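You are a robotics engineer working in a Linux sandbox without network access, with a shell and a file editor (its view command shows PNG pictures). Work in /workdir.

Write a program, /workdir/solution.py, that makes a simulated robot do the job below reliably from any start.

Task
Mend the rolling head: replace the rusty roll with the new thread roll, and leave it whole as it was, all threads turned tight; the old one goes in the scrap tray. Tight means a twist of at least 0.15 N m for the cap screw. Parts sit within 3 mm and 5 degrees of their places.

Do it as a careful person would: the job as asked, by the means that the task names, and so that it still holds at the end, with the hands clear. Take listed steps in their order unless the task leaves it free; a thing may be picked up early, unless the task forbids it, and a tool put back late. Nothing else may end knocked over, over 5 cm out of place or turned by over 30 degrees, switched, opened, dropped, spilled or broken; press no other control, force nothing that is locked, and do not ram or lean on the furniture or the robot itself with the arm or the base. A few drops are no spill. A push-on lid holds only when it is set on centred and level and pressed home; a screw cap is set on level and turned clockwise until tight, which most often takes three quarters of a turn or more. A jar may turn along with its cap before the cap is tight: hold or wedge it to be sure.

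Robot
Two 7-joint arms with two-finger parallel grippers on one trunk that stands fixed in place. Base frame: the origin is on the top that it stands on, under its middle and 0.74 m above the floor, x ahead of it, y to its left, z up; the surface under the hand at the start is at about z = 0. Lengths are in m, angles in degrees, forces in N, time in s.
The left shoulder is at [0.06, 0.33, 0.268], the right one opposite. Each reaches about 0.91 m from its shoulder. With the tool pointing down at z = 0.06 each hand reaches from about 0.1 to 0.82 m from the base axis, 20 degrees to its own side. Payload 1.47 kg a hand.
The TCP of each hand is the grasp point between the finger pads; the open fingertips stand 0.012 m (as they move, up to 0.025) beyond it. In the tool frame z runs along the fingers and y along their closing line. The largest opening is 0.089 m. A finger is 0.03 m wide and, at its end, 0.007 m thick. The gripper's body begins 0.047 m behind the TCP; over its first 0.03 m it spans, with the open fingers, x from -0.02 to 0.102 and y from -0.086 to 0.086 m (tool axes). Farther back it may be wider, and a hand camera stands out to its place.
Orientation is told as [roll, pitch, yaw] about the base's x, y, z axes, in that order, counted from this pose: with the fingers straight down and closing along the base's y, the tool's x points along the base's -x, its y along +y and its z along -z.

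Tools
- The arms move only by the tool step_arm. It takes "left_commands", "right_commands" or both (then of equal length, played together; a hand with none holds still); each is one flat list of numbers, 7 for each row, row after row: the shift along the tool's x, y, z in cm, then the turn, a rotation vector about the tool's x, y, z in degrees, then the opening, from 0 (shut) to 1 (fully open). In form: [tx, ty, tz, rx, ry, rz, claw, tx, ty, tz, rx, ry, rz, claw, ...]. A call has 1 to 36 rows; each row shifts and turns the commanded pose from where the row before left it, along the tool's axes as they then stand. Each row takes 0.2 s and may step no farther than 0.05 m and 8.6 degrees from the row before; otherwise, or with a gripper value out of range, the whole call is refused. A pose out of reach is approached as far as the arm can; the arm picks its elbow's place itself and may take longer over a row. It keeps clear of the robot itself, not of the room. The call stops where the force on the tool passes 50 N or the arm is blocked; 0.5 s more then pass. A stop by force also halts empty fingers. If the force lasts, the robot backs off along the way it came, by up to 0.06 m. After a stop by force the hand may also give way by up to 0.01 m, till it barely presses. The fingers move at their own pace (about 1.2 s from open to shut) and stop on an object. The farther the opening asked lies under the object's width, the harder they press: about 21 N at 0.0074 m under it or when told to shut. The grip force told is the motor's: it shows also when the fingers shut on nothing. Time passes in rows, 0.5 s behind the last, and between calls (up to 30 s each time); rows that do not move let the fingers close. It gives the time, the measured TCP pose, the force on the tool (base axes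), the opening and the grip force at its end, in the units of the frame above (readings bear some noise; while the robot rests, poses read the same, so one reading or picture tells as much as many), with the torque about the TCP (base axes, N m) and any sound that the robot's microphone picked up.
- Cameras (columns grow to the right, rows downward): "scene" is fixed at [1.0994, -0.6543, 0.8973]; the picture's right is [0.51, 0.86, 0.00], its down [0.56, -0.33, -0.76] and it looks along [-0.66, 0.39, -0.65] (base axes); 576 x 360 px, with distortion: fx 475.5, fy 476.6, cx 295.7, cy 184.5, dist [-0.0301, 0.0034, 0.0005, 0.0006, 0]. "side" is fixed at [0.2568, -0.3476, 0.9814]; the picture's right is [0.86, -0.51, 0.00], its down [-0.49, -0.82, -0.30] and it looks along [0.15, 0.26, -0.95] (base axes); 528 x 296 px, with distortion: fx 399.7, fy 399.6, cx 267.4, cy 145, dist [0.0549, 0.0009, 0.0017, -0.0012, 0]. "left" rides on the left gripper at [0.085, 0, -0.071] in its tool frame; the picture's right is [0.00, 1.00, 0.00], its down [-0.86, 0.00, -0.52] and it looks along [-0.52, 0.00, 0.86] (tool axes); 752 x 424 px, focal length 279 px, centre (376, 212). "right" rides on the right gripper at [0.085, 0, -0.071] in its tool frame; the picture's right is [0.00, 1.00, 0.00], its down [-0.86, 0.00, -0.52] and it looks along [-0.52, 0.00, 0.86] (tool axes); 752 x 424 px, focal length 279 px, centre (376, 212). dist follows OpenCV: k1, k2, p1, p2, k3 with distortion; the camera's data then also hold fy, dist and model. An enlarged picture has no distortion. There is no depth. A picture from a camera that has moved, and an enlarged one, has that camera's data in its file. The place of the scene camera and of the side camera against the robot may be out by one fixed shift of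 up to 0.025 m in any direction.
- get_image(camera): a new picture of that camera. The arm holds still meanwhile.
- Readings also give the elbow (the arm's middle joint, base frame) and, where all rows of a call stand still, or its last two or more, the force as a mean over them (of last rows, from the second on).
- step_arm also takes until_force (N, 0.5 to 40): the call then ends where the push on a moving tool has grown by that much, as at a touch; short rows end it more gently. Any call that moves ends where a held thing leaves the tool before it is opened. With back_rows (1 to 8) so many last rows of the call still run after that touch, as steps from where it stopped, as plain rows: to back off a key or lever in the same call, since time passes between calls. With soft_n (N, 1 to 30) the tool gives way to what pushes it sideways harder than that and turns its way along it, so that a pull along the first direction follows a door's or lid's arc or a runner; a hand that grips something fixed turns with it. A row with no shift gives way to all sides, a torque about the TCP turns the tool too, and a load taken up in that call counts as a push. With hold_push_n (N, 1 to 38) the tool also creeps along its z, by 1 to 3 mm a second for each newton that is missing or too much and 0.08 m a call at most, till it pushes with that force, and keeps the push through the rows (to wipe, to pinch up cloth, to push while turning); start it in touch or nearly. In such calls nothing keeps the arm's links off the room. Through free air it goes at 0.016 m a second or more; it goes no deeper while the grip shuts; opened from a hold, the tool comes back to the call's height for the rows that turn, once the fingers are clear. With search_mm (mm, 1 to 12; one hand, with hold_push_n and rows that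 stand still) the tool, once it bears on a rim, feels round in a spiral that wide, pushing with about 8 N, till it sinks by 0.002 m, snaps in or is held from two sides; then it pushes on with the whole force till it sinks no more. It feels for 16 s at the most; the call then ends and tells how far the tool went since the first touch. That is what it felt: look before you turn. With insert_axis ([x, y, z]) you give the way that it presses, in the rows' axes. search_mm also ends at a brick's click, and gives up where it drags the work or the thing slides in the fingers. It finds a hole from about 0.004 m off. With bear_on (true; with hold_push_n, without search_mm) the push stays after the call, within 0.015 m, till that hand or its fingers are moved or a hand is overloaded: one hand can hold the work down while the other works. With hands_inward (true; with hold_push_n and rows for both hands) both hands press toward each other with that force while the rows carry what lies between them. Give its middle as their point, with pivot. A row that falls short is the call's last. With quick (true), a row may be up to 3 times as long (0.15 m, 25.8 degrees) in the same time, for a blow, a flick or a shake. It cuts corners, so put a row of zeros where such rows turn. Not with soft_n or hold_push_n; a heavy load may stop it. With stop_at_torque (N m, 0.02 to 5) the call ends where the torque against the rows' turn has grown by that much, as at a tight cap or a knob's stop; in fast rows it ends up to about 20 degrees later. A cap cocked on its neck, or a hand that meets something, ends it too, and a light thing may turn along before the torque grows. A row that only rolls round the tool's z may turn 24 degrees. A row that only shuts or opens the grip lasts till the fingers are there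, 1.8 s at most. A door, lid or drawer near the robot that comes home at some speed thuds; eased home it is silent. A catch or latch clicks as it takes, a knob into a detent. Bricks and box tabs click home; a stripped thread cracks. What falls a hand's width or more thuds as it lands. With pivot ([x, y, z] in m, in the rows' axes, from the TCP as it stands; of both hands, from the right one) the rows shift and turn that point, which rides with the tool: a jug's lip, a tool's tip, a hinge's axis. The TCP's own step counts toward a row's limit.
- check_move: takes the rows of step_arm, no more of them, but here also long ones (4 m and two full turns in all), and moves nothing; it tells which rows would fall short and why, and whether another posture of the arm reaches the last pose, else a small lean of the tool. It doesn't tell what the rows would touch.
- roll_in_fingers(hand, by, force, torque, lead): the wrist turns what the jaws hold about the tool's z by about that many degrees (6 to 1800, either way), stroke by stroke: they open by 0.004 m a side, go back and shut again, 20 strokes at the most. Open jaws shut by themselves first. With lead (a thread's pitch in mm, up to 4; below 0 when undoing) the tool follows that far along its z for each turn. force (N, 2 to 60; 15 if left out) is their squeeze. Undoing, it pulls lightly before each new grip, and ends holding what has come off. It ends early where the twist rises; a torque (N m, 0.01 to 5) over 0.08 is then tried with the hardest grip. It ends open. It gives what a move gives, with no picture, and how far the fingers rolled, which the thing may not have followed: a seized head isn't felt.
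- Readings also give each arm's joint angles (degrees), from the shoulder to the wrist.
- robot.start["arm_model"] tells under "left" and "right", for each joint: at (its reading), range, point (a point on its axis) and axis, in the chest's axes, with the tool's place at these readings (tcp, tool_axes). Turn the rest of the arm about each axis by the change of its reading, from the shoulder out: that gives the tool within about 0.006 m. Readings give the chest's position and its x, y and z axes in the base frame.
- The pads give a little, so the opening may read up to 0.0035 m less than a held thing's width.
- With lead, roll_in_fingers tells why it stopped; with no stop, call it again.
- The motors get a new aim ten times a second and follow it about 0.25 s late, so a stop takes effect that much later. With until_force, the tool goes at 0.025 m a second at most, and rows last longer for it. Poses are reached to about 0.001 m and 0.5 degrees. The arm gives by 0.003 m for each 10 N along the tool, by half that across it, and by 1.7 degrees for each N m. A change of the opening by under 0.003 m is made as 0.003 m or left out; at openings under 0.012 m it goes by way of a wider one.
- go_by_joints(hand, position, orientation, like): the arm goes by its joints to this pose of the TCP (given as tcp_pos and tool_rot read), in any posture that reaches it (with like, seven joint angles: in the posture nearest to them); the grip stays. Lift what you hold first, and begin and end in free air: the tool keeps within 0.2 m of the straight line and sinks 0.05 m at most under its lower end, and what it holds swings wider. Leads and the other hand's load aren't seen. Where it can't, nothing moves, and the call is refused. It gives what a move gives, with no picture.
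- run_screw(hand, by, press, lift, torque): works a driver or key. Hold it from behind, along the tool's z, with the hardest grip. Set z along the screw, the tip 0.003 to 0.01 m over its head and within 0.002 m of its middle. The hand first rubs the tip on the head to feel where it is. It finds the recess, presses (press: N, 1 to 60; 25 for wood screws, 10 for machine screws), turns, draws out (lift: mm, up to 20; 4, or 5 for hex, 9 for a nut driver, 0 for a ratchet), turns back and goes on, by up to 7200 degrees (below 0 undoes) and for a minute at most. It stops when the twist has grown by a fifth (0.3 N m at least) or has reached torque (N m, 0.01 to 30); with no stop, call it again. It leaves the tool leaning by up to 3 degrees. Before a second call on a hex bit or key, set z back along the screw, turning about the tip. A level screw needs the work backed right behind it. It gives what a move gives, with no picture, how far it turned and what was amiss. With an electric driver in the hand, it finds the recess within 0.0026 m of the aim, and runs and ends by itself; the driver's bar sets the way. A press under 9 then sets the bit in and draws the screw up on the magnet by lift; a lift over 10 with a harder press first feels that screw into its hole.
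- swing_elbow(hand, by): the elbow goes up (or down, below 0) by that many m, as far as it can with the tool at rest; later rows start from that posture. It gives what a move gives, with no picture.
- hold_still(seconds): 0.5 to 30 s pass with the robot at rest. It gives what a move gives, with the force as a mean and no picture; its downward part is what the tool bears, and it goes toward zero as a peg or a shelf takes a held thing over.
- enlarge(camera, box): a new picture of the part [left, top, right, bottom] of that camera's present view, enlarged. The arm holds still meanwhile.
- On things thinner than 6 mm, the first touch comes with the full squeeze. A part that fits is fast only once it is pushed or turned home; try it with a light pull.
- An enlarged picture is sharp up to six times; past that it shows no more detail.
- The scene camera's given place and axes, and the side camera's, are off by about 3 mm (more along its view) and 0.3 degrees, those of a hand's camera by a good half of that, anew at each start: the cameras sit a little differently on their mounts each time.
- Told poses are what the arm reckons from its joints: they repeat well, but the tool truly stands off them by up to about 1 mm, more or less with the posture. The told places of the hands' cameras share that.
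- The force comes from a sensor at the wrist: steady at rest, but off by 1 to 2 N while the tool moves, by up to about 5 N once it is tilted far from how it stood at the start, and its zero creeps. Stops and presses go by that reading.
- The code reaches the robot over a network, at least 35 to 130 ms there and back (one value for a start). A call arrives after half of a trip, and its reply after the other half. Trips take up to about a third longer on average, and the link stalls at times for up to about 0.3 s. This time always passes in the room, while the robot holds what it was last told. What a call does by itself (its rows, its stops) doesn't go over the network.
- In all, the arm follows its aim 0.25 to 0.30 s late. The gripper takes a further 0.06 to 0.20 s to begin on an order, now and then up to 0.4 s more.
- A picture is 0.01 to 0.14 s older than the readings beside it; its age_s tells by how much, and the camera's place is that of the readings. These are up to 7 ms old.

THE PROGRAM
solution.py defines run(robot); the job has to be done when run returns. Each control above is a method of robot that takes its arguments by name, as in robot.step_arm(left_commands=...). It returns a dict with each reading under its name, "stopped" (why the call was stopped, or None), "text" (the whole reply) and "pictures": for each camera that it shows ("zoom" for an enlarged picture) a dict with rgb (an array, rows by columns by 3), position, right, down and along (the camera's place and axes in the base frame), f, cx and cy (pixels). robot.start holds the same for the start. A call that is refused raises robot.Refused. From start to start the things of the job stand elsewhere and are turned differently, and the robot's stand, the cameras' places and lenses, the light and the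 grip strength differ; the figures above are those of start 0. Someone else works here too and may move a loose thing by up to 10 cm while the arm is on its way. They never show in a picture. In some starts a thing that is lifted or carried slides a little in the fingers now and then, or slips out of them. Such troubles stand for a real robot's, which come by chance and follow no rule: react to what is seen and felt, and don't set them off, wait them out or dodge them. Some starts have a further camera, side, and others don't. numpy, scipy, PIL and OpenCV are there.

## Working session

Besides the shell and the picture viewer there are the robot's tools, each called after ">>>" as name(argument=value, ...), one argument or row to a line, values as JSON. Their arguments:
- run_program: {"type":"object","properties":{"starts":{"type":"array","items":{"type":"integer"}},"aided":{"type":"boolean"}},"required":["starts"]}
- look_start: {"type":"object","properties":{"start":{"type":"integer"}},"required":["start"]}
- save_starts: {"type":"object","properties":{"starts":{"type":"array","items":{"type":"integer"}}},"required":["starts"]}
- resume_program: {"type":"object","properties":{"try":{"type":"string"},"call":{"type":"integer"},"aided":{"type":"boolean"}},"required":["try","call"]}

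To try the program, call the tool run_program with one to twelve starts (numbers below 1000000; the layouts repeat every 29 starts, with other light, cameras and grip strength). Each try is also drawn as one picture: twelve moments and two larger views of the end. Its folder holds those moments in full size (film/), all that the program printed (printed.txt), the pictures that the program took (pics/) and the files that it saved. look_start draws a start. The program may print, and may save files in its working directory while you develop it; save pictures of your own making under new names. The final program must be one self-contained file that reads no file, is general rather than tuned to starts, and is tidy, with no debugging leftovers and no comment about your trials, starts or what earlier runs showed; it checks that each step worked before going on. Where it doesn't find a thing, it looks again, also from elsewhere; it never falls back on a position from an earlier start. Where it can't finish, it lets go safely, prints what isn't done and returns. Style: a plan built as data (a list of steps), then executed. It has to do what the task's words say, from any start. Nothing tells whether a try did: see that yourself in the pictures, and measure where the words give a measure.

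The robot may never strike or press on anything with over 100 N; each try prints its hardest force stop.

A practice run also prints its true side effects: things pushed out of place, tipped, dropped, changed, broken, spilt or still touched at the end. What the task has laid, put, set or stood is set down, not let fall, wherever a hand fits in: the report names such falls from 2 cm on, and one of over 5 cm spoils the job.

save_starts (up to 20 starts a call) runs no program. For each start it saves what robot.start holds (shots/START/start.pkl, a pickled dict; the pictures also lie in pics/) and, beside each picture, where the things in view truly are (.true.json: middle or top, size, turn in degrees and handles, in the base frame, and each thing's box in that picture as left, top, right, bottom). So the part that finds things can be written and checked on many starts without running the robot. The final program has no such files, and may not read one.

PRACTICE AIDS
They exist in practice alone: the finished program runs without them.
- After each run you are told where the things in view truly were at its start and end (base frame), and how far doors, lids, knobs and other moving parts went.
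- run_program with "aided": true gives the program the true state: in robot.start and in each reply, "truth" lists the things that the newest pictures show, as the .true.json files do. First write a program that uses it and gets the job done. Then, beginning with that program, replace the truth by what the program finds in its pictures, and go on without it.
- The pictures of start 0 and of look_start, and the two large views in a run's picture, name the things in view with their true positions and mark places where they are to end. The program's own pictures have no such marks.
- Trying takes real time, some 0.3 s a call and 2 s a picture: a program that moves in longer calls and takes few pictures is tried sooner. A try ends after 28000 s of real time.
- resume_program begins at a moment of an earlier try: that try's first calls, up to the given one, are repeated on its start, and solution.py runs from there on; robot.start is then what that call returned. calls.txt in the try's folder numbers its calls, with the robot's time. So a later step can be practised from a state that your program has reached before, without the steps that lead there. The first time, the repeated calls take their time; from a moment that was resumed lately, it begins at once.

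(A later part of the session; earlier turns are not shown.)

```bash
cd /workdir && cat src/g_hands.py
```

```text
# ---------------------------------------------------------------- finding, taking and putting

TRIES = 5
LEAN = -15.0                # a tool that leans outward reaches closer to its own base
WRISTS = np.arange(30.0, 331.0, 15.0)


class Workbench:
    """The two arms, what they know of the table, and the handling of loose parts."""

    def __init__(self, robot):
        self.arms = [Arm(robot, side) for side in SHOULDERS]
        self.arm = self.main = self.arms[0]     # the arm at work; the one that works on the head
        self.places, self.room, self.hold = {}, None, None

    def use(self, arm):
        if not all(other.park() for other in self.arms if other is not arm):
            raise Trouble("an arm does not get out of the way")
        self.arm = arm

    def go(self, pos, yaw, pitch=0.0):
        if not (self.arm.travel(pos, yaw, pitch) or self.is_lost() or self.arm.travel(pos, yaw, pitch)):
            raise Trouble("the hand does not get to its place")

    # Finding.

    def look_around(self, pos):
        """Four views from pos, with the camera turned all round."""
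        views = []
        for wrist in sorted((45, 135, 225, 315), reverse=self.arm.last_joint * self.arm.shoulder[1] > 0):
            self.go(pos, self.arm.heading(pos) + wrist)
            views.append(self.arm.look())
        if self.arm.table_colour is None:
            self.arm.table_colour = table_colour(views)
            for view in views:
                view.table = self.arm.table_colour
        return views

    def look_over_table(self, out=0.36, inward=30.0):
        """Views all round from high over each arm's half of the table."""
        views = []
        for arm in sorted(self.arms, key=lambda arm: arm is not self.arm):
            self.use(arm)
            views += self.look_around(at(arm.shoulder + out * unit(-inward * np.sign(arm.shoulder[1])), LOOKOUT_HEIGHT))
        return views

    def spot(self, thing, views, near=None):
        """Note where the views show the thing, if they do; other things' places do not count."""
        allowed = np.min([distance(MAP, arm.shoulder) for arm in self.arms], axis=0) < 0.72
        if near is not None:
            allowed &= distance(MAP, near) < 0.16
        if thing.grip:
            allowed &= distance(MAP, self.places[HEAD].pos) > 0.06
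        xy = sighting(views, thing, allowed)
        if xy is not None:
            self.places[thing] = Place(at(xy, 0.0), self.places.get(thing, Place(None, 0.0)).yaw)
        return xy is not None

    def search(self, thing):
        """Look for a thing that is not where it was: first from above that place, then everywhere."""
        arm, pos = self.arm, self.places[thing].pos
        out = np.clip(distance(pos, arm.shoulder), 0.25, 0.55)
        found = self.spot(thing, self.look_around(at(arm.shoulder + out * unit(arm.heading(pos)), 0.33)))
        if not found and not self.hold:
            found = self.spot(thing, self.look_over_table())
            self.use(arm)
        if not found:
            raise Trouble(f"the {thing.name} is nowhere to be seen")

    # Choosing how to turn the hand.

    def best_yaw(self, pos_at, yaws, gap, ignore, pitch=0.0):
        """The yaw, of these, at which the hand reaches pos_at(yaw) with the most room; or None."""
        arm = self.arm
        wrist_now = arm.wrist(arm.aim, yaw_and_pitch(arm.aim_axes)[0])

        def cost(yaw):
            room = self.room.hand_clearance(pos_at(yaw), pointing_down(yaw, pitch), gap, ignore)
            wrist = arm.wrist(pos_at(yaw), yaw)
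            return -min(room, 0.03) + 2e-5 * abs(wrist - 180) + 1e-5 * abs(wrist - wrist_now)

        yaws = sorted((yaw for yaw in yaws if arm.wrist_allows(pos_at(yaw), yaw)), key=cost)
        return next((yaw for yaw in yaws[:5] if arm.reaches(pos_at(yaw), yaw, pitch)), None)

    def yaws_at(self, thing, place):
        """The tool yaws at which the fingers fit on the thing at this place."""
        if thing.period:
            return place.yaw + np.arange(0, 360, thing.period)
        if place.pos[2] >= ROLL_SEAT:
            return place.yaw + np.array([0, 180])
        return self.arm.heading(place.pos) + WRISTS

    @staticmethod
    def grip_pos(thing, place, yaw, pitch=0.0):
        """Where the TCP stands to take the thing."""
        fingers = pointing_down(yaw, pitch)[:, 2]
        tips = thing.grip.tips + 0.015 * abs(np.sin(np.radians(pitch)))
        return (place.pos + at(thing.grip.offset * unit(yaw), tips)
                - fingertip(thing.grip.width) * fingers + 0.01 * at(fingers, 0.0))

    def choose_grip(self, thing):
        """Yaw and pitch for taking the thing; turns to the other arm if the main one falls short."""
        place = self.places[thing]
        ignore = [thing, HEAD] if place.pos[2] >= ROLL_SEAT else [thing]
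        for arm in sorted(self.arms, key=lambda arm: arm is not self.main):
            self.use(arm)
            leaning = [(LEAN, arm.heading(place.pos) + np.array([180, 170, 190]))] * (thing.edges is ROLL_EDGES)
            for pitch, yaws in [(0.0, self.yaws_at(thing, place))] + leaning:
                yaw = self.best_yaw(lambda yaw: self.grip_pos(thing, place, yaw, pitch), yaws,
                                    thing.grip.width + 0.012, ignore, pitch)
                if yaw is not None:
                    return yaw, pitch
        raise Trouble(f"the {thing.name} is out of reach")

    # Taking.

    def is_lost(self):
        return bool(self.hold) and self.arm.gap < self.hold.thing.grip.width - 0.005

    def check_hold(self):
        """Measure how the held thing sits; False if it has left the fingers."""
        arm, hold = self.arm, self.hold
        for _ in range(2):
            if self.is_lost():
                break
            view = arm.look_closely(arm.pos + arm.axes @ (hold.values[:3] + [0, 0, 0.012]), hold.thing.radius + 0.02)
            if hold.measure(view, arm.pos, arm.axes):
                break
        arm.hang = hold.pose(hold.values)[0][2] + 0.01
        if self.is_lost():
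            self.places[hold.thing] = Place(at(arm.pos, 0.0), self.places[hold.thing].yaw)
            self.hold, arm.hang = None, 0.0
        return bool(self.hold)

    def home_in(self, thing, gap):
        """Bring the open hand just above a thing that stands on the table; its yaw and pitch, or None."""
        yaw, pitch = self.choose_grip(thing)
        arm, was = self.arm, self.places[thing]
        self.go(self.grip_pos(thing, was, yaw, pitch), yaw, pitch)
        arm.set_gap(gap)
        if not self.spot(thing, [arm.look()], near=was.pos):
            self.search(thing)
            return None
        pos = self.places[thing].pos
        if distance(pos, was.pos) > 0.015:
            return None
        arm.move(at(self.grip_pos(thing, was._replace(pos=pos), yaw, pitch), 0.095))
        place = fit_standing(arm.look_closely(pos + thing.height * UP, thing.radius + 0.015), thing, pos, 0.008)
        if place is None:
            return None
        if thing.period:
            place = place._replace(yaw=was.yaw + wrap(place.yaw - was.yaw, thing.period))
            yaw += place.yaw - was.yaw
        self.places[thing] = place
        return yaw, pitch

    def try_to_take(self, thing):
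        on_pin = self.places[thing].pos[2] >= ROLL_SEAT
        gap = thing.grip.width + (0.007 if on_pin or thing is PLATE else 0.014)
        grip = self.choose_grip(thing) if on_pin else self.home_in(thing, gap)
        if grip is None:
            return False
        arm, place = self.arm, self.places[thing]
        pos, axes = self.grip_pos(thing, place, *grip), pointing_down(*grip)
        if on_pin:
            self.go(pos, *grip)
            arm.set_gap(gap)
        arm.move(pos + (thing.height + 0.012) * UP, axes)
        arm.feel(pos, axes)
        if arm.pos[2] < pos[2] + 0.002:
            arm.set_gap(0.0)
        if abs(arm.gap - thing.grip.width) > 0.003:
            self.let_go(gap)
            return False
        top = (place.pos + thing.height * UP - arm.pos) @ arm.axes
        self.hold = Hold(thing, np.array([*top, -grip[1], place.yaw - grip[0] if thing.period else 0.0]))
        rise = max(0.015, PIN_TOP + 0.008 - place.pos[2] + 0.005 * (thing is PLATE)) if on_pin else 0.015
        arm.feel(pos + rise * UP, axes, limit=14.0)
        if not self.is_lost() and arm.pos[2] < pos[2] + rise - 0.003:
            arm.feel(pos, axes)
            self.let_go(gap)
            return False
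        if not self.check_hold():
            self.places[thing] = place
        return bool(self.hold)

    def take(self, thing):
        for _ in range(2 * TRIES):
            if self.try_to_take(thing):
                return
        raise Trouble(f"the {thing.name} cannot be picked up")

    # Putting.

    def let_go(self, gap):
        """Open the fingers this far and draw them up clear."""
        self.arm.set_gap(gap)
        self.hold, self.arm.hang = None, 0.0
        self.arm.move(at(self.arm.aim, max(self.arm.aim[2], CLEAR_HEIGHT + 0.026)), step=0.015)

    def carry_to(self, place, ignore):
        """Carry the held thing to above this place; the tool's yaw there, or None if it is lost."""
        hold, thing = self.hold, self.hold.thing
        yaws = [place.yaw - hold.values[4]] if thing is PLATE and place.pos[2] else self.yaws_at(thing, place)
        yaw = self.best_yaw(lambda yaw: hold.tool_at(place.pos, yaw)[0], yaws, thing.grip.width + 0.008,
                            [thing, *ignore], -np.clip(hold.tilt, -25, 25))
        if yaw is None:
            raise Trouble(f"the {thing.name} cannot be brought to its place")
        self.go(hold.tool_at(place.pos, yaw)[0], yaw, -np.clip(hold.tilt, -25, 25))
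        return yaw if self.check_hold() else None

    def lower(self, foot, yaw, hover, step=0.003):
        """Lower the held thing, slowly from this height on; how far short of foot it stops."""
        arm = self.arm
        pos, axes = self.hold.tool_at(foot, yaw)
        if arm.aim[2] > pos[2] + hover + 0.027:
            arm.move(pos + (hover + 0.025) * UP, axes, step=0.015)
        arm.feel(pos + hover * UP, axes, step=0.005)
        if not self.check_hold():
            return None
        pos, axes = self.hold.tool_at(foot, yaw)
        if np.linalg.norm(pos + hover * UP - arm.aim) > 0.0004:
            arm.move(pos + hover * UP, axes, step=0.005)
        arm.feel(pos - 0.0015 * UP, axes, step=step, limit=11.0)
        return arm.pos[2] - pos[2] if not self.is_lost() or self.check_hold() else None

    def try_to_set_down(self, place, ignore=()):
        """Set the held thing on the table or in the tray; False if it is lost or something is in the way."""
        thing = self.hold.thing
        yaw = self.carry_to(place, ignore)
        short = None if yaw is None else self.lower(place.pos, yaw, 0.012)
        if short is None:
            return False
        if short > 0.008:
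            self.arm.move(self.arm.aim + 0.03 * UP, step=0.01)
            return False
        self.places[thing] = Place(place.pos, yaw + self.hold.values[4])
        self.let_go(thing.grip.width + 0.008)
        return True

    def set_aside(self):
        """Set the held thing on a free spot of the table that the main arm reaches."""
        thing, shunned = self.hold.thing, []
        while self.hold and len(shunned) < TRIES:
            shunned.append(self.room.free_spot(thing, {self.arm, self.main}, shunned))
            self.try_to_set_down(Place(shunned[-1], self.places[thing].yaw))
        if self.hold:
            raise Trouble(f"there is no free spot for the {thing.name}")

    def take_squarely(self, thing):
        """Have the thing upright in the main hand, setting it down and taking it anew if need be."""
        for _ in range(TRIES):
            if not self.hold:
                self.take(thing)
            if self.arm is self.main and abs(self.hold.tilt) < 8:
                return
            self.set_aside()
        raise Trouble(f"the {thing.name} does not sit squarely in the fingers")
```

```bash
cd /workdir && cat src/h_job.py
```

```text
# ---------------------------------------------------------------- the job

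PINCH_GAP, PINCH_TIPS, PINCH_OFFSET, PINCH_SWING = 0.0175, 0.0862, 0.0095, 62.0
STIFF = 0.08                # N m: a screw that resists so much is not running freely
TIGHT, TIGHTEN_TO = 0.25, 0.35      # N m: the least that is taken for tight, and the aim
UNDO, DO_UP = 1, -1


class Job(Workbench):
    """The steps of the plan."""

    def pin(self, index, z=0.0):
        """Pin 0 is the rusty roll's."""
        head = self.places[HEAD]
        return at(head.pos[:2] + turn("z", head.yaw)[:2, :2] @ PINS[index], z)

    def seat(self, thing):
        head = self.places[HEAD]
        if thing is PLATE:
            return Place(at(head.pos, PLATE_SEAT), head.yaw)
        return Place(self.pin(0, WASHER_SEAT if thing is WASHER else ROLL_SEAT), head.yaw)

    # Looking.

    def survey(self):
        views, things = [], (HEAD, KEY, TRAY, NEW_ROLL)
        for out, inward in ((0.36, 30.0), (0.3, 0.0), (0.45, 50.0)):
            views += self.look_over_table(out, inward)
            missing = next((thing for thing in things if not self.spot(thing, views)), None)
            if not missing:
                break
        else:
            raise Trouble(f"the {missing.name} is nowhere to be seen")
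        self.room = Room(views, self.places)
        self.main = min(self.arms, key=lambda arm: max(
            abs(distance(self.places[thing].pos, arm.shoulder) - 0.41) + margin
            for thing, margin in ((HEAD, 0.06), (KEY, 0.0))))

    def measure_head(self):
        """Place the head, and the camera on its hand, from close views at four turns of the wrist."""
        self.use(self.main)
        arm = self.arm
        arm.set_gap(FULL_GAP)
        for _ in range(3):
            pos, views, tool_axes = self.places[HEAD].pos, [], []
            for wrist in sorted((60, 140, 220, 300), reverse=arm.last_joint * arm.shoulder[1] > 0):
                self.go(pos, arm.heading(pos) + wrist)
                views.append(arm.look_closely(at(pos, PLATE_SEAT + 0.014), 0.05))
                tool_axes.append(arm.axes)
            fit = fit_head(views, tool_axes, pos)
            if fit:
                break
            self.search(HEAD)
        else:
            raise Trouble("the head's front plate cannot be made out")
        head, shift = fit
        arm.camera_shift = arm.camera_shift + shift
        for view, axes in zip(views, tool_axes):
            view.eye = view.eye + axes @ shift
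        self.places[HEAD] = head._replace(yaw=rustiest_side(views, head))
        self.places.update({thing: self.seat(thing) for thing in (RUSTY_ROLL, WASHER, PLATE)})

    def look_at_head(self, wrist=None):
        arm, pos = self.arm, self.places[HEAD].pos
        yaw = yaw_and_pitch(arm.aim_axes)[0]
        self.go(pos, arm.heading(pos) + (wrist or np.clip(arm.wrist(arm.aim, yaw), *WRIST_RANGE)))
        return arm.look_closely(at(pos, PLATE_SEAT), 0.06)

    def is_seated(self, thing):
        seat = self.seat(thing)
        for wrist in (None, 120, 240):
            self.arm.set_gap(FULL_GAP)
            place = fit_standing(self.look_at_head(wrist), thing, seat.pos, 0.003, (-0.002, 0.01, 0.002))
            if place:
                return np.linalg.norm(place.pos - seat.pos) < 0.002
        return False

    def is_screw_down(self, index):
        rises = (screw_rise(self.look_at_head(wrist), self.places[HEAD], index) for wrist in (None, 120, 240))
        return any(rise is not None and rise < 0.001 for rise in rises)

    # Screws, by the fingers.

    def twist(self, index, rest):
        """The torque on the hand about this screw, counted from the (force, moment) at rest."""
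        force, moment = self.arm.force - rest[0], self.arm.moment - rest[1]
        return float((moment + np.cross(self.arm.pos - self.pin(index), force))[2])

    def spin(self, index, way, most_strokes):
        """Turn a screw stroke by stroke.  Tells how that ended: "free", "stiff" or "turning".

        The pads hold the head near their edge so that they swing clear of the plate's boss.
        Each stroke ends with a light pull when undoing, and with a light push otherwise.
        """
        arm, screw, outward = self.arm, self.pin(index), self.places[HEAD].yaw + 120 * index
        yaw = min(outward, outward + 180, key=lambda yaw: abs(arm.wrist(screw, yaw) - 180))
        ajar, draw_by = PINCH_GAP / FULL_GAP, 0.003 if way == UNDO else -0.0015

        def pose(swing, lift=0.0):
            pos = screw[:2] + PINCH_OFFSET * unit(outward + swing)
            return at(pos, PINCH_TIPS + fingertip(SCREW_WIDTH) + lift), pointing_down(yaw + swing)

        self.go(pose(0)[0], yaw)
        arm.set_gap(PINCH_GAP)
        arm.move(*pose(0, 0.02))
        arm.feel(*pose(0))
        if arm.pos[2] > pose(0)[0][2] + 0.002:
            self.let_go(PINCH_GAP)
            raise Trouble("the fingers do not get down beside the screw")
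        rest, swing, end, stiff = (arm.force, arm.moment), 0.0, "turning", 0
        for _ in range(most_strokes):
            back = [(*pose(angle), ajar) for angle in np.linspace(swing, -way * PINCH_SWING, 7)]
            forth = [(*pose(way * PINCH_SWING * (2 * share - 1), draw_by * share), 0.0) for share in np.linspace(0, 1, 7)]
            swing = way * PINCH_SWING
            if not arm.play([(arm.aim, arm.aim_axes, ajar), *back[1:], back[-1], *forth], quick=True):
                break
            stiff = stiff + 1 if -way * self.twist(index, rest) > STIFF else 0
            if stiff == (2 if way == UNDO else 1):
                end = "stiff"
                break
            if way == UNDO and not stiff and arm.force[2] - rest[0][2] > -2.0 and arm.gap > SCREW_WIDTH - 0.004:
                end = "free"
                break
        arm.play([(*pose(swing), 0.0)] * 2)
        self.let_go(PINCH_GAP)
        return end

    def undo_screw(self, index):
        for _ in range(3):
            end = self.spin(index, UNDO, 24)
            if end == "free":
                rise = screw_rise(self.look_at_head(), self.places[HEAD], index)
                if rise is None or rise > THREAD_LENGTH - 0.002:
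                    return
            if end == "stiff":
                self.turn_with_key(index, UNDO)
                self.put_key_back()
        raise Trouble("the screw does not come out")

    def spin_in_screw(self, index):
        for _ in range(3):
            self.spin(index, DO_UP, 24)
            if self.is_screw_down(index):
                return
            self.spin(index, UNDO, 24)
        raise Trouble("the screw does not run in")

    # Parts.

    def lay_aside(self, thing):
        self.take(thing)
        self.set_aside()

    def find_tray(self):
        """The middle of the tray's floor, as seen from beside it."""
        arm = self.arm
        for _ in range(TRIES):
            was = self.places[TRAY].pos
            yaw = self.best_yaw(lambda yaw: at(was[:2] + 0.06 * unit(yaw), 0.17), arm.heading(was) + WRISTS, 0.05, [])
            if yaw is None:
                break
            self.go(at(was[:2] + 0.06 * unit(yaw), 0.17), yaw)
            view = arm.look()
            if not self.spot(TRAY, [view], near=was):
                self.search(TRAY)
            elif distance(self.places[TRAY].pos, was) < 0.03:
                self.places[TRAY] = fit_standing(view, TRAY, self.places[TRAY].pos, 0.016) or self.places[TRAY]
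                return at(self.places[TRAY].pos, TRAY_FLOOR)
        raise Trouble("the scrap tray cannot be reached")

    def is_scrapped(self):
        floor = self.find_tray()
        roll = sighting([self.arm.look()], RUSTY_ROLL, distance(MAP, floor) < 0.06)
        return roll is not None

    def scrap(self, thing):
        for _ in range(TRIES):
            if not self.hold:
                self.take(thing)
            if self.arm is not self.main:
                self.set_aside()
                continue
            floor = self.find_tray()
            if self.check_hold() and self.try_to_set_down(Place(floor, 0.0), [TRAY]) and self.is_scrapped():
                return
        raise Trouble(f"the {thing.name} does not get into the tray")

    def put_on(self, thing):
        """Fetch a part from the table and slide it onto its pin, or its pins."""
        seat = self.seat(thing)
        hover = PIN_TOP + 0.006 - seat.pos[2] + 0.005 * (thing is PLATE)
        for attempt in range(2 * TRIES):
            self.take_squarely(thing)
            yaw = self.carry_to(seat, [HEAD, PLATE, WASHER])
            nudge = at(0.0008 * min(attempt, 1) * unit(137 * attempt), 0.0)
            short = None if yaw is None else self.lower(seat.pos + nudge, yaw, hover, step=0.002)
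            if short is not None and short > 0.002:
                self.arm.feel(self.arm.aim + (hover - short) * UP, limit=14.0)
                continue
            if self.hold:
                self.places[thing] = seat
                self.let_go(thing.grip.width + 0.007)
            if self.is_seated(thing):
                self.places[thing] = seat
                return
        raise Trouble(f"the {thing.name} does not go onto its seat")

    # The key.

    def take_key(self):
        arm = self.arm
        for _ in range(TRIES):
            was = self.places[KEY]
            yaw = self.best_yaw(lambda yaw: at(was.pos, 0.18), arm.heading(was.pos) + WRISTS, 0.04, [KEY])
            if yaw is None:
                break
            self.go(at(was.pos, 0.18), yaw)
            place = fit_key(arm.look(), was.pos)
            if place is None:
                self.search(KEY)
                continue
            self.places[KEY] = place
            pos = at(place.pos, HOLDER_FLOOR + KEY_LENGTH - KEY_DEPTH)
            yaw = self.best_yaw(lambda yaw: pos, place.yaw + np.array([0, 180]), 0.04, [KEY])
            if yaw is None:
                break
            self.go(at(pos, 0.18), yaw)
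            arm.set_gap(0.04)
            place = fit_key(arm.look(), place.pos)
            if place is None:
                continue
            yaw += wrap(place.yaw - yaw, 180)
            pos, self.places[KEY] = at(place.pos, pos[2]), Place(place.pos, yaw)
            arm.move(pos + 0.05 * UP, pointing_down(yaw))
            arm.feel(pos, step=0.005)
            if arm.pos[2] < pos[2] + 0.012:
                arm.set_gap(0.0)
            if abs(arm.gap - KEY.grip.width) > 0.004:
                self.let_go(0.04)
                continue
            self.hold = KeyHold(KEY, np.array([0.0, 0.0, arm.pos[2] - HOLDER_FLOOR - KEY_LENGTH, 0.0, 0.0]))
            arm.hang = KEY_LENGTH + 0.01
            arm.feel(arm.aim + (HOLDER_TOP + 0.005) * UP, step=0.005, limit=14.0)
            if not self.is_lost():
                return
            self.let_go(0.04)
        raise Trouble("the hex key cannot be picked up")

    def measure_key(self):
        """Measure how the key sits, with bare table behind its tip."""
        arm, shunned = self.arm, []
        while len(shunned) < TRIES:
            shunned.append(self.room.free_spot(WASHER, [arm], shunned))
            yaw = arm.heading(shunned[-1]) + np.clip(arm.wrist(arm.aim, yaw_and_pitch(arm.aim_axes)[0]), 60, 300)
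            self.go(at(shunned[-1][:2] - 0.065 * unit(yaw), 0.24), yaw)
            if self.is_lost():
                self.hold, arm.hang = None, 0.0
                raise Trouble("the hex key has dropped")
            if self.hold.measure(arm.look_closely(arm.pos + 0.005 * UP * -1, 0.06), arm.pos, arm.axes):
                arm.hang = self.hold.pose(self.hold.values)[0][2] + 0.01
                return True
        return False

    def put_key_back(self):
        arm, place = self.arm, self.places[KEY]
        for attempt in range(2 * TRIES):
            if not self.hold:
                return
            self.measure_key()
            self.go(self.hold.tool_at(at(place.pos, CLEAR_HEIGHT), place.yaw)[0], place.yaw, -self.hold.tilt)
            hole = fit_standing(arm.look_closely(at(place.pos, HOLDER_TOP), 0.025), HOLE, place.pos, 0.008) or place
            nudge = 0.0015 * min(attempt, 1 + attempt / 4) * unit(place.yaw + 180 * attempt)
            pos, axes = self.hold.tool_at(at(hole.pos[:2] + nudge, HOLDER_FLOOR), place.yaw)
            arm.move(pos + (HOLDER_TOP + 0.025) * UP, axes)
            arm.feel(pos - 0.002 * UP, axes, limit=10.0)
            if arm.pos[2] < pos[2] + 0.028:
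                self.let_go(0.04)
                if not fit_key(arm.look(), place.pos):
                    raise Trouble("the hex key does not stand in its holder")
                return
            arm.move(arm.aim + 0.03 * UP, step=0.01)
        raise Trouble("the hex key does not go back into its holder")

    def try_key(self, index, way, nudge):
        """Set the key on a screw and turn it under a light push; True if that did its work."""
        arm, screw = self.arm, self.pin(index, SCREW_TOP)
        yaw = arm.heading(screw) + 180 - 75 * way
        screw = screw + at(nudge * unit(yaw), 0.0)

        def pose(angle, depth=SOCKET_DEPTH):
            return self.hold.tool_at(screw - depth * UP, yaw + way * angle)

        def twist():
            return -way * self.twist(index, rest)

        self.go(pose(0)[0], yaw, -self.hold.tilt)
        arm.move(*pose(0, -0.028))
        rest = arm.force, arm.moment
        arm.feel(*pose(0, -0.003))
        done = arm.pos[2] < pose(0, -0.003)[0][2] + 0.002
        if done:
            arm.move(*pose(0), step=0.003)
            arm.play([(*pose(angle), 0.0) for angle in np.arange(4, 145, 4)],
                     stop_at_torque=0.8 if way == UNDO else TIGHT)
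            angle = way * wrap(yaw_and_pitch(arm.axes)[0] - yaw)
            for _ in range(8 * (way == DO_UP)):
                if not STIFF < twist() < TIGHTEN_TO:
                    break
                angle += 4
                arm.play([(*pose(angle), 0.0)])
            sunk = arm.pos[2] < pose(angle)[0][2] + 0.003
            done = sunk and (angle > 120 if way == UNDO else twist() > TIGHT)
            arm.play([(*pose(angle - 8), 0.0)] * 2)
        arm.feel(arm.aim + 0.02 * UP, step=0.005, limit=14.0)
        return done

    def turn_with_key(self, index, way):
        for attempt in range(2 * TRIES):
            if not self.hold:
                self.take_key()
            sits_well = self.measure_key() and self.hold.values[2] < 0.016 and abs(self.hold.tilt) < 6
            if not sits_well:
                self.put_key_back()
            elif self.try_key(index, way, 0.0012 * (0, 0, 1, -1, 2, -2)[attempt % 6]):
                return
        raise Trouble("the key does not turn the screw")

    def tighten_screw(self, index):
        self.turn_with_key(index, DO_UP)

    # The end.

    def inspect(self):
        if not (self.is_seated(PLATE) and all(self.is_screw_down(index) for index in range(3))):
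            raise Trouble("the plate or a screw is not home")

    def clear_hands(self):
        if not self.arm.park():
            raise Trouble("the arm does not draw back")

    def leave_safely(self):
        """After a failure: put down what is held, and draw back."""
        try:
            if self.hold and self.hold.thing is KEY:
                self.put_key_back()
            elif self.hold:
                self.set_aside()
        except Trouble:
            if self.hold:
                self.arm.feel(at(self.arm.aim, 0.02), step=0.005)
                self.let_go(self.hold.thing.grip.width + 0.012)
        self.arm.park()


SCREWS = range(3)
PLAN = [
    ("find the things on the table", Job.survey),
    ("measure the head", Job.measure_head),
    *[(f"undo cap screw {i + 1}", Job.undo_screw, i) for i in SCREWS],
    ("lay the front plate aside", Job.lay_aside, PLATE),
    ("lay the washer aside", Job.lay_aside, WASHER),
    ("put the rusty roll in the scrap tray", Job.scrap, RUSTY_ROLL),
    ("put the new roll on", Job.put_on, NEW_ROLL),
    ("put the washer on", Job.put_on, WASHER),
    ("put the front plate on", Job.put_on, PLATE),
    *[(f"spin cap screw {i + 1} in", Job.spin_in_screw, i) for i in SCREWS],
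    *[(f"tighten cap screw {i + 1}", Job.tighten_screw, i) for i in SCREWS],
    ("put the hex key back", Job.put_key_back),
    ("inspect the head", Job.inspect),
    ("draw the hand back", Job.clear_hands),
]


def run(robot):
    job = Job(robot)
    for number, (_, action, *arguments) in enumerate(PLAN):
        try:
            action(job, *arguments)
        except (Trouble, robot.Refused) as trouble:
            print(f"Stopped: {trouble}.  Not done: " + "; ".join(step[0] for step in PLAN[number:]) + ".")
            job.leave_safely()
            return
    print("The rolling head is mended.")
```

```bash
cd /workdir && cat tools/trace.py tools/dev.py tools/build.sh tools/g2.py; wc runs/017_start*/log.txt
```

```text
# ================= development tracing (not part of the final program) =================
import time as _time
_log = open('log.txt', 'w'); _S = dict(depth=0, clock=0.0, n=0, pics=0, truth=[], calls=0)
def _w(*a): print('%6.1f #%d' % (_S['clock'], _S['calls']), ' ' * _S['depth'], *a, file=_log, flush=True)
def _f(v):
    if isinstance(v, Thing): return v.name.replace(' ', '_')
    if isinstance(v, Place): return 'P(%s,%.1f)' % (_f(v.pos), v.yaw)
    if isinstance(v, np.ndarray) and v.size <= 6: return '[' + ' '.join('%.1f' % (x * 1e3 if abs(x) < 1 and i < 3 else x) for i, x in enumerate(v.ravel())) + ']'
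    if isinstance(v, (float, np.floating)): return '%.4g' % v
    if isinstance(v, (tuple, list)) and len(v) < 6: return '(' + ','.join(map(_f, v)) + ')'
    if isinstance(v, (str, int, bool, np.bool_, type(None))): return str(v)
    return '_'
def _truth(name, near):
    T = [t for t in _S['truth'] if name.split()[-1] in t['name'] and 'centre' in t and (name.split()[0] == 'rusty') == ('rusty' in t['name'])]
    if not T: return None
    return min(T, key=lambda t: np.linalg.norm(np.array(t['centre']) - near))
class _Robot:
    def __init__(s, r): s._r = r; s.start = r.start; s.Refused = r.Refused
    def __getattr__(s, name):
        def call(**k):
            _S['calls'] += 1
            rep = getattr(s._r, name)(**k)
            _S['clock'] = rep.get('clock', _S['clock'])
            if rep.get('pictures') and name in ('get_image', 'enlarge'): _S['pics'] += 1; _S['truth'] = rep.get('truth', [])
            extra = [l for l in rep['text'].split('\n') if l and not l.startswith(('left_', 'right_', 'chest', 'clock')) and 'joints allow' not in l and 'in reach' not in l]
            if name in ('step_arm', 'check_move') and (extra or rep.get('stopped')): _w('!', name, ' | '.join(extra)[:170])
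            return rep
        return call
def _wrap(owner, name, enter=False, more=None):
    fn = getattr(owner, name) if owner else globals()[name]
    def g(*a, **k):
        args = ','.join(x for x in map(_f, a) if x != '_')
        if enter: _w('>', name, args)
        _S['depth'] += 1
        try: r = fn(*a, **k)
        finally: _S['depth'] -= 1
        if not enter or r is not None: _w(name, '' if enter else args, '->', _f(r), more(r, *a) if more else '')
        return r
    if owner: setattr(owner, name, g)
    else: globals()[name] = g
    return g
_match = match
def match(*a):
    r = _match(*a); _S['share'] = r[1]; return r
def _m_stand(r, view, thing, pos, *a):
    t = _truth(thing.name, pos); e = ''
    if t: e = 'true ' + _f(np.array([*t['centre'][:2], t['foot_top_z'][0]])) + ' tilt %s' % t['tilt']
    return 'q%.2f pic%d %s' % (_S['share'], _S['pics'], e)
def _m_hold(r, h, view, pos, axes):
    foot, ax = h.pose(h.values); mid = pos + axes @ (foot + ax[:, 2] * (0.054 if h.thing is KEY else h.length / 2)); t = _truth(h.thing.name, mid)
    e = ' err %s tilt %s' % (_f((np.array(t['centre']) - mid) @ axes), t['tilt']) if t else ''
    return '%s %s q%.2f pic%d%s' % (h.thing.name, _f(h.values), _S.get('share', 0), _S['pics'], e)
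for _n in ('try_to_take', 'set_aside', 'search', 'take_key', 'try_key', 'put_key_back', 'spin', 'find_tray', 'try_to_set_down'): _wrap(Job, _n, True)
for _n in ('lower', 'is_seated', 'is_scrapped', 'choose_grip'): _wrap(Job, _n)
_wrap(Job, 'twist', more=lambda r, j, i, rest: 'dF %s z %.1f gap %.1f' % (np.round(j.arm.force - rest[0], 1), j.arm.pos[2] * 1e3, j.arm.gap * 1e3))
_wrap(Hold, 'measure', more=_m_hold); _wrap(KeyHold, 'measure', more=_m_hold)
_wrap(None, 'fit_standing', more=_m_stand)
for _n in ('fit_head', 'fit_key'): _wrap(None, _n)
_wrap(None, 'screw_rise', more=lambda *a: 'q%.2f' % _S['share'])
_wrap(None, 'sighting', more=lambda *a: 'pic%d' % _S['pics'])
_feel = Arm.feel
def _feel2(arm, pos, *a, **k):
    r = _feel(arm, pos, *a, **k); _w('feel', _f(pos), 'miss', _f(arm.pos - pos), 'dF', np.round(r, 1), 'gap %.1f' % (arm.gap * 1e3)); return r
Arm.feel = _feel2
def _step(name, action):
    def g(job, *a):
        _w('==', name); return action(job, *a)
    return g
PLAN[:] = [(s[0], _step(s[0], s[1]), *s[2:]) for s in PLAN]
_run = run
def run(robot):
    try: _run(_Robot(robot))
    finally: _w('END')
# loads the src files for offline work
import glob,pickle,sys,time
import numpy as np
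for f in sorted(glob.glob('/workdir/src/[a-z]_*.py')): exec(compile(open(f).read(),f,'exec'),globals())
HEADS={'A':(0.38891,-0.17678,-45),'B':(.31820,.10607,-135),'C':(.24749,.03536,-135),'D':(.31820,.17678,-135),'E':(.2,-.15,-90),'F':(.31820,-.10607,-45),'G':(.35355,-.21213,-45)}
LAY={s:k for k,v in dict(A=(0,1,3,5,7,12,16,18,24,25,27),B=(2,6,10,11,15,17,19,20),C=(4,13,26,28),D=(8,22),E=(9,23),F=(14,),G=(21,)).items() for s in v}
def head_of(s): return HEADS[LAY[s%29]]
def load(f): return pickle.load(open(f,'rb'))
def pic_of(r): return list(r['pictures'].values())[0]
def tool_of(p):
    C=np.array([[0,1,0],[-.855,0,-.5186],[-.5186,0,.855]]);A=np.array([p['right'],p['down'],p['along']]);R=A.T@C
    return p['position']-R@[.085,0,-.071],R
def overlay(view,edges,origin,axes,s=2,im=None,col=(0,0,255)):
    if im is None: im=cv2.resize((255*(view.rgb[...,::-1]/255.)**.7).astype('uint8'),None,fx=s,fy=s,interpolation=cv2.INTER_CUBIC)
    px,n,v=draw(view,edges,origin,axes)
    for p in px[v]: cv2.circle(im,tuple(int(round(x)) for x in ((p+.5)*s-.5)*16),12,col,-1,cv2.LINE_AA,4)
    return im
#!/bin/bash
# build.sh [final|extra files]
cd /workdir
if [ "$1" = final ]; then cat src/[a-z]_*.py > solution.py; else cat src/[a-z]_*.py tools/trace.py "$@" > solution.py; fi
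python3 -c "import ast;ast.parse(open('solution.py').read())" && wc -l solution.py
__name__='x';exec(open('/workdir/tools/g1.py').read())
G['outline'][0]=G['under'][0]=.014
D={}
for s in (9,4,6,8,12,16,21,13,15,22):
    pics=[pic_of(load(f'runs/015_start{s}/h{i}.pkl')) for i in range(4)];H=head_of(s)
    V=[View(p) for p in pics];TR=[tool_of(p)[1] for p in pics];P=parts(G);E=np.vstack([P[k] for k in ('stop','sbot')])
    g=np.mgrid[-.005:.0051:.0005,-.005:.0051:.0005].reshape(2,-1).T;A=[];b=[]
    for v,R in zip(V,TR):
        sc=search(v,E,lambda d:(at(np.array(H[:2])+d,.076),turn('z',H[2]-90)),g);d=g[sc.argmax()]
        A.append(np.hstack([np.eye(2),-R[:2,:2]]));b.append(d)
    x=np.linalg.lstsq(np.vstack(A),np.hstack(b),rcond=None)[0]
    D[s]=[V,TR,np.array([H[0]+x[0],H[1]+x[1],H[2]-90,x[2],x[3],0])]
for it in range(5):
    P=parts(G);rows={k:[] for k in P};E=np.vstack([P[k] for k in (('stop','sbot') if it<2 else P)])
    for s,(V,TR,p) in D.items():
        H=head_of(s)
        place=lambda p,i:(at(p[:2],.076)-TR[i]@p[3:6],turn('z',p[2]))
        p,q=refine([(v,E) for v in V],place,p,np.array([.003,.003,3,.003,.003,.003]));D[s][2]=p
        if it in(1,4): print(s,np.round((p[:2]-H[:2])*1e3,2),round(p[2]-H[2]+90,2),np.round(p[3:]*1e3,2),round(q,2))
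        for k in P:
            for i,v in enumerate(V):
                px,n,vis=draw(v,P[k],*place(p,i));w,wt=snap(v,px[vis],n[vis],3.);J=[]
                for j in (0,1):
                    e=P[k].copy();e[:,0]+=1e-4*(np.cross(e[:,1],UP) if j==0 else UP);J.append(np.sum((draw(v,e,*place(p,i))[0]-px)*n,1)[vis]/1e-4)
                rows[k].append(np.column_stack([*J,w,wt]))
        if s==9: cv2.imwrite('view/t.png',overlay(V[0],np.vstack(list(P.values())),*place(p,0)))
    for k in P:
        r=np.vstack(rows[k]);x=least_squares(lambda x:(r[:,:2]@x*1e-3-r[:,2])*r[:,3],[0,0],loss='cauchy',f_scale=.5).x*1e-3
        if it in(1,4): print(k,np.round((G[k]+x)*1e3,2),'strength',r[:,3].mean().round(2),'inl',np.mean((np.abs(r[:,:2]@x-r[:,2])<1)&(r[:,3]>.25)).round(2))
        if k not in('stop','sbot'): G[k]=list(G[k]+x)
  253  3843 22534 runs/017_start0/log.txt
  146  2004 12148 runs/017_start6/log.txt
  399  5847 34682 total
```

```bash
cd /workdir && cut -c1-170 runs/017_start6/log.txt | grep -v twist | cut -c1-175
```

```text
   0.0 #0  == find the things on the table
  42.0 #21  sighting rolling_head -> [316.4 105.0] pic8
  42.0 #21  sighting hex_key -> [190.0 -62.6] pic8
  42.0 #21  sighting scrap_tray -> [313.6 328.3] pic8
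  42.0 #21  sighting new_roll -> [423.0 211.0] pic8
  42.0 #21  == measure the head
  67.6 #33   fit_standing front_plate,[316.4 105.0 76.0],0.012,(-0.003,0.003,0.003) -> P([316.3 105.9 78.1],15.0) q0.83 pic12 true [313.0 111.0 76.0] tilt 0
  67.6 #33   fit_standing front_plate,[316.4 105.0 76.0],0.012,(-0.003,0.003,0.003) -> P([316.7 105.6 75.4],14.9) q0.46 pic12 true [313.0 111.0 76.0] tilt 0
  67.6 #33   fit_standing front_plate,[316.4 105.0 76.0],0.012,(-0.003,0.003,0.003) -> P([318.0 105.9 78.6],15.0) q0.89 pic12 true [313.0 111.0 76.0] tilt 0
  67.6 #33   fit_standing front_plate,[316.4 105.0 76.0],0.012,(-0.003,0.003,0.003) -> P([317.7 106.8 78.4],15.0) q0.88 pic12 true [313.0 111.0 76.0] tilt 0
  67.6 #33  fit_head (_,_,_,_),(_,_,_,_),[316.4 105.0 0.0] -> (P([317.2 106.0 0.0],15.0),[-0.9 -0.1 2.4]) 
  67.6 #33  == undo cap screw 1
  67.6 #33  > spin 0,1,24
  80.8 #37   feel [288.5 134.6 111.5] miss [-0.4 -0.1 0.2] dF [0.1 0.1 0.2] gap 18.0
 184.5 #61  spin  -> free 
 185.5 #63  screw_rise P([317.2 106.0 0.0],135.0),0 -> 0.008027 q0.76
 185.5 #63  == undo cap screw 2
 185.5 #63  > spin 1,1,24
 193.2 #67   feel [306.7 66.8 111.5] miss [0.0 0.6 -0.0] dF [0.2 0.1 0.2] gap 17.7
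 281.9 #88  spin  -> free 
 282.9 #90  screw_rise P([317.2 106.0 0.0],135.0),1 -> 0.007234 q0.94
 282.9 #90  == undo cap screw 3
 282.9 #90  > spin 2,1,24
 288.4 #94   feel [356.3 116.4 111.5] miss [0.3 -0.0 -0.0] dF [-0.4  0.   0. ] gap 17.3
 378.0 #115  spin  -> free 
 379.0 #117  screw_rise P([317.2 106.0 0.0],135.0),2 -> 0.007275 q0.85
 379.0 #117  == lay the front plate aside
 379.0 #117  > try_to_take front_plate
 379.0 #118   choose_grip front_plate -> (135,0) 
 387.6 #122   feel [311.2 112.0 113.3] miss [0.2 0.2 -0.5] dF [-0.2  0.3  0.1] gap 32.3
 390.6 #124   feel [311.2 112.0 132.3] miss [0.6 -0.4 0.2] dF [-0.9 -2.  -2.6] gap 25.8
 390.6 #125   measure [311.8 111.6 132.5] -> True front plate [8.7 0.8 11.8 0.3 0.2] q0.82 pic16 err [-6.8 -0.7 -0.3] tilt 0
 390.6 #125  try_to_take  -> True 
 390.6 #125  > set_aside 
 390.6 #125   > try_to_set_down P([490.0 118.0 0.0],135.0)
 393.9 #129    measure [485.0 124.6 177.8] -> True front plate [8.9 1.0 11.7 0.1 0.1] q0.81 pic17 err [-6.8 -0.6 0.1] tilt 1
 397.7 #131     feel [484.4 125.0 49.7] miss [-0.1 -0.5 -0.2] dF [ 0.  -0.1  0.1] gap 25.8
 397.7 #132     measure [484.3 124.5 49.5] -> True front plate [9.1 0.8 11.5 0.3 0.2] q0.82 pic18 err [-7.5 -0.2 -0.0] tilt 0
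 399.4 #133     feel [484.2 125.0 36.1] miss [0.6 -0.2 1.3] dF [-0.8  0.9  4.3] gap 25.8
 399.4 #133    lower [490.0 118.0 0.0],135,0.012 -> -0.0001737 
 403.3 #135   try_to_set_down  -> True 
 403.3 #135  == lay the washer aside
 403.3 #135  > try_to_take washer
 403.3 #136   choose_grip washer -> (135,0) 
 409.2 #140   feel [295.3 127.9 96.1] miss [-0.4 0.2 0.2] dF [ 0.1  0.2 -0.1] gap 37.1
 412.1 #142   feel [295.3 127.9 116.1] miss [-0.6 -0.1 0.2] dF [-1.6 -2.2 -1. ] gap 29.9
 412.1 #143   measure [294.7 127.8 116.3] -> False washer [0.4 0.5 20.3 -0.0 0.0] q0.35 pic19 err [1.1 -0.8 0.0] tilt 0
 412.1 #144   measure [294.7 127.8 116.3] -> False washer [0.4 0.5 20.3 -0.0 0.0] q0.40 pic20 err [1.1 -0.8 0.0] tilt 0
 412.1 #144  try_to_take  -> True 
 412.1 #144  > set_aside 
 412.1 #144   > try_to_set_down P([346.0 -34.0 0.0],135.0)
 416.5 #148    measure [346.6 -34.1 166.7] -> True washer [1.0 0.8 20.9 0.0 0.0] q0.55 pic21 err [-0.1 -0.6 -1.2] tilt 0
 420.7 #150     feel [347.1 -33.4 38.9] miss [-0.3 0.2 0.3] dF [-0.1 -0.1  0.1] gap 29.9
 420.7 #151     measure [346.8 -33.2 39.2] -> True washer [0.1 0.6 22.4 -1.0 0.0] q0.45 pic22 err [1.9 -0.5 -2.2] tilt 0
 423.6 #153     feel [346.7 -33.8 26.9] miss [-0.7 0.2 0.2] dF [ 0.1 -0.3 -0.1] gap 29.9
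 423.6 #153    lower [346.0 -34.0 0.0],68.16,0.012 -> -0.001255 
 427.2 #155   try_to_set_down  -> True 
 427.2 #155  == put the rusty roll in the scrap tray
 427.2 #155  > try_to_take rusty_roll
 427.2 #156   choose_grip rusty_roll -> (135,0) 
 434.9 #160   feel [295.3 127.9 70.6] miss [0.1 -0.3 0.0] dF [0.2 0.1 0.2] gap 52.4
 439.6 #162   feel [295.3 127.9 116.6] miss [-0.2 0.1 0.0] dF [-2.7 -2.3 -2.8] gap 45.9
 439.6 #163   measure [295.1 128.0 116.6] -> True rusty roll [-1.7 1.1 2.3 -0.0 -0.0] q0.87 pic23 err [1.6 -1.1 -1.7] tilt 0
 439.6 #163  try_to_take  -> True 
 439.6 #163  > find_tray 
 443.5 #167   sighting (_),scrap_tray -> None pic24
 443.5 #167   > search scrap_tray
 458.9 #176    sighting (_,_,_,_),scrap_tray -> [314.4 326.7] pic28
 463.8 #179   sighting (_),scrap_tray -> None pic29
 463.8 #179   > search scrap_tray
 479.3 #188    sighting (_,_,_,_),scrap_tray -> [314.4 326.5] pic33
 484.3 #191   sighting (_),scrap_tray -> None pic34
 484.3 #191   > search scrap_tray
 499.7 #200    sighting (_,_,_,_),scrap_tray -> [314.5 326.6] pic38
 504.6 #203   sighting (_),scrap_tray -> None pic39
 504.6 #203   > search scrap_tray
 520.0 #212    sighting (_,_,_,_),scrap_tray -> [314.4 326.5] pic43
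 524.9 #215   sighting (_),scrap_tray -> None pic44
 524.9 #215   > search scrap_tray
 540.4 #224    sighting (_,_,_,_),scrap_tray -> [314.4 326.5] pic48
 540.4 #224  > set_aside 
 540.4 #224   > try_to_set_down P([162.0 102.0 0.0],135.0)
 544.0 #227    measure [160.2 100.5 168.5] -> True rusty roll [-0.6 -0.5 2.5 0.1 -0.0] q0.81 pic49 err [0.6 -0.0 -2.0] tilt 0
 547.9 #229     feel [161.6 102.7 40.5] miss [1.0 0.1 0.0] dF [-0.4  0.4  0. ] gap 45.9
 547.9 #230     measure [162.6 102.8 40.5] -> True rusty roll [-0.8 -0.5 2.5 0.0 -0.0] q0.83 pic50 err [0.2 -0.1 -2.0] tilt 0
 549.7 #231     feel [161.4 102.7 27.0] miss [1.1 0.2 0.3] dF [ 0.3 -0.3 -0.1] gap 45.9
 549.7 #231    lower [162.0 102.0 0.0],-20.9,0.012 -> -0.001237 
 553.6 #233   try_to_set_down  -> True 
 563.0 #236  END
```

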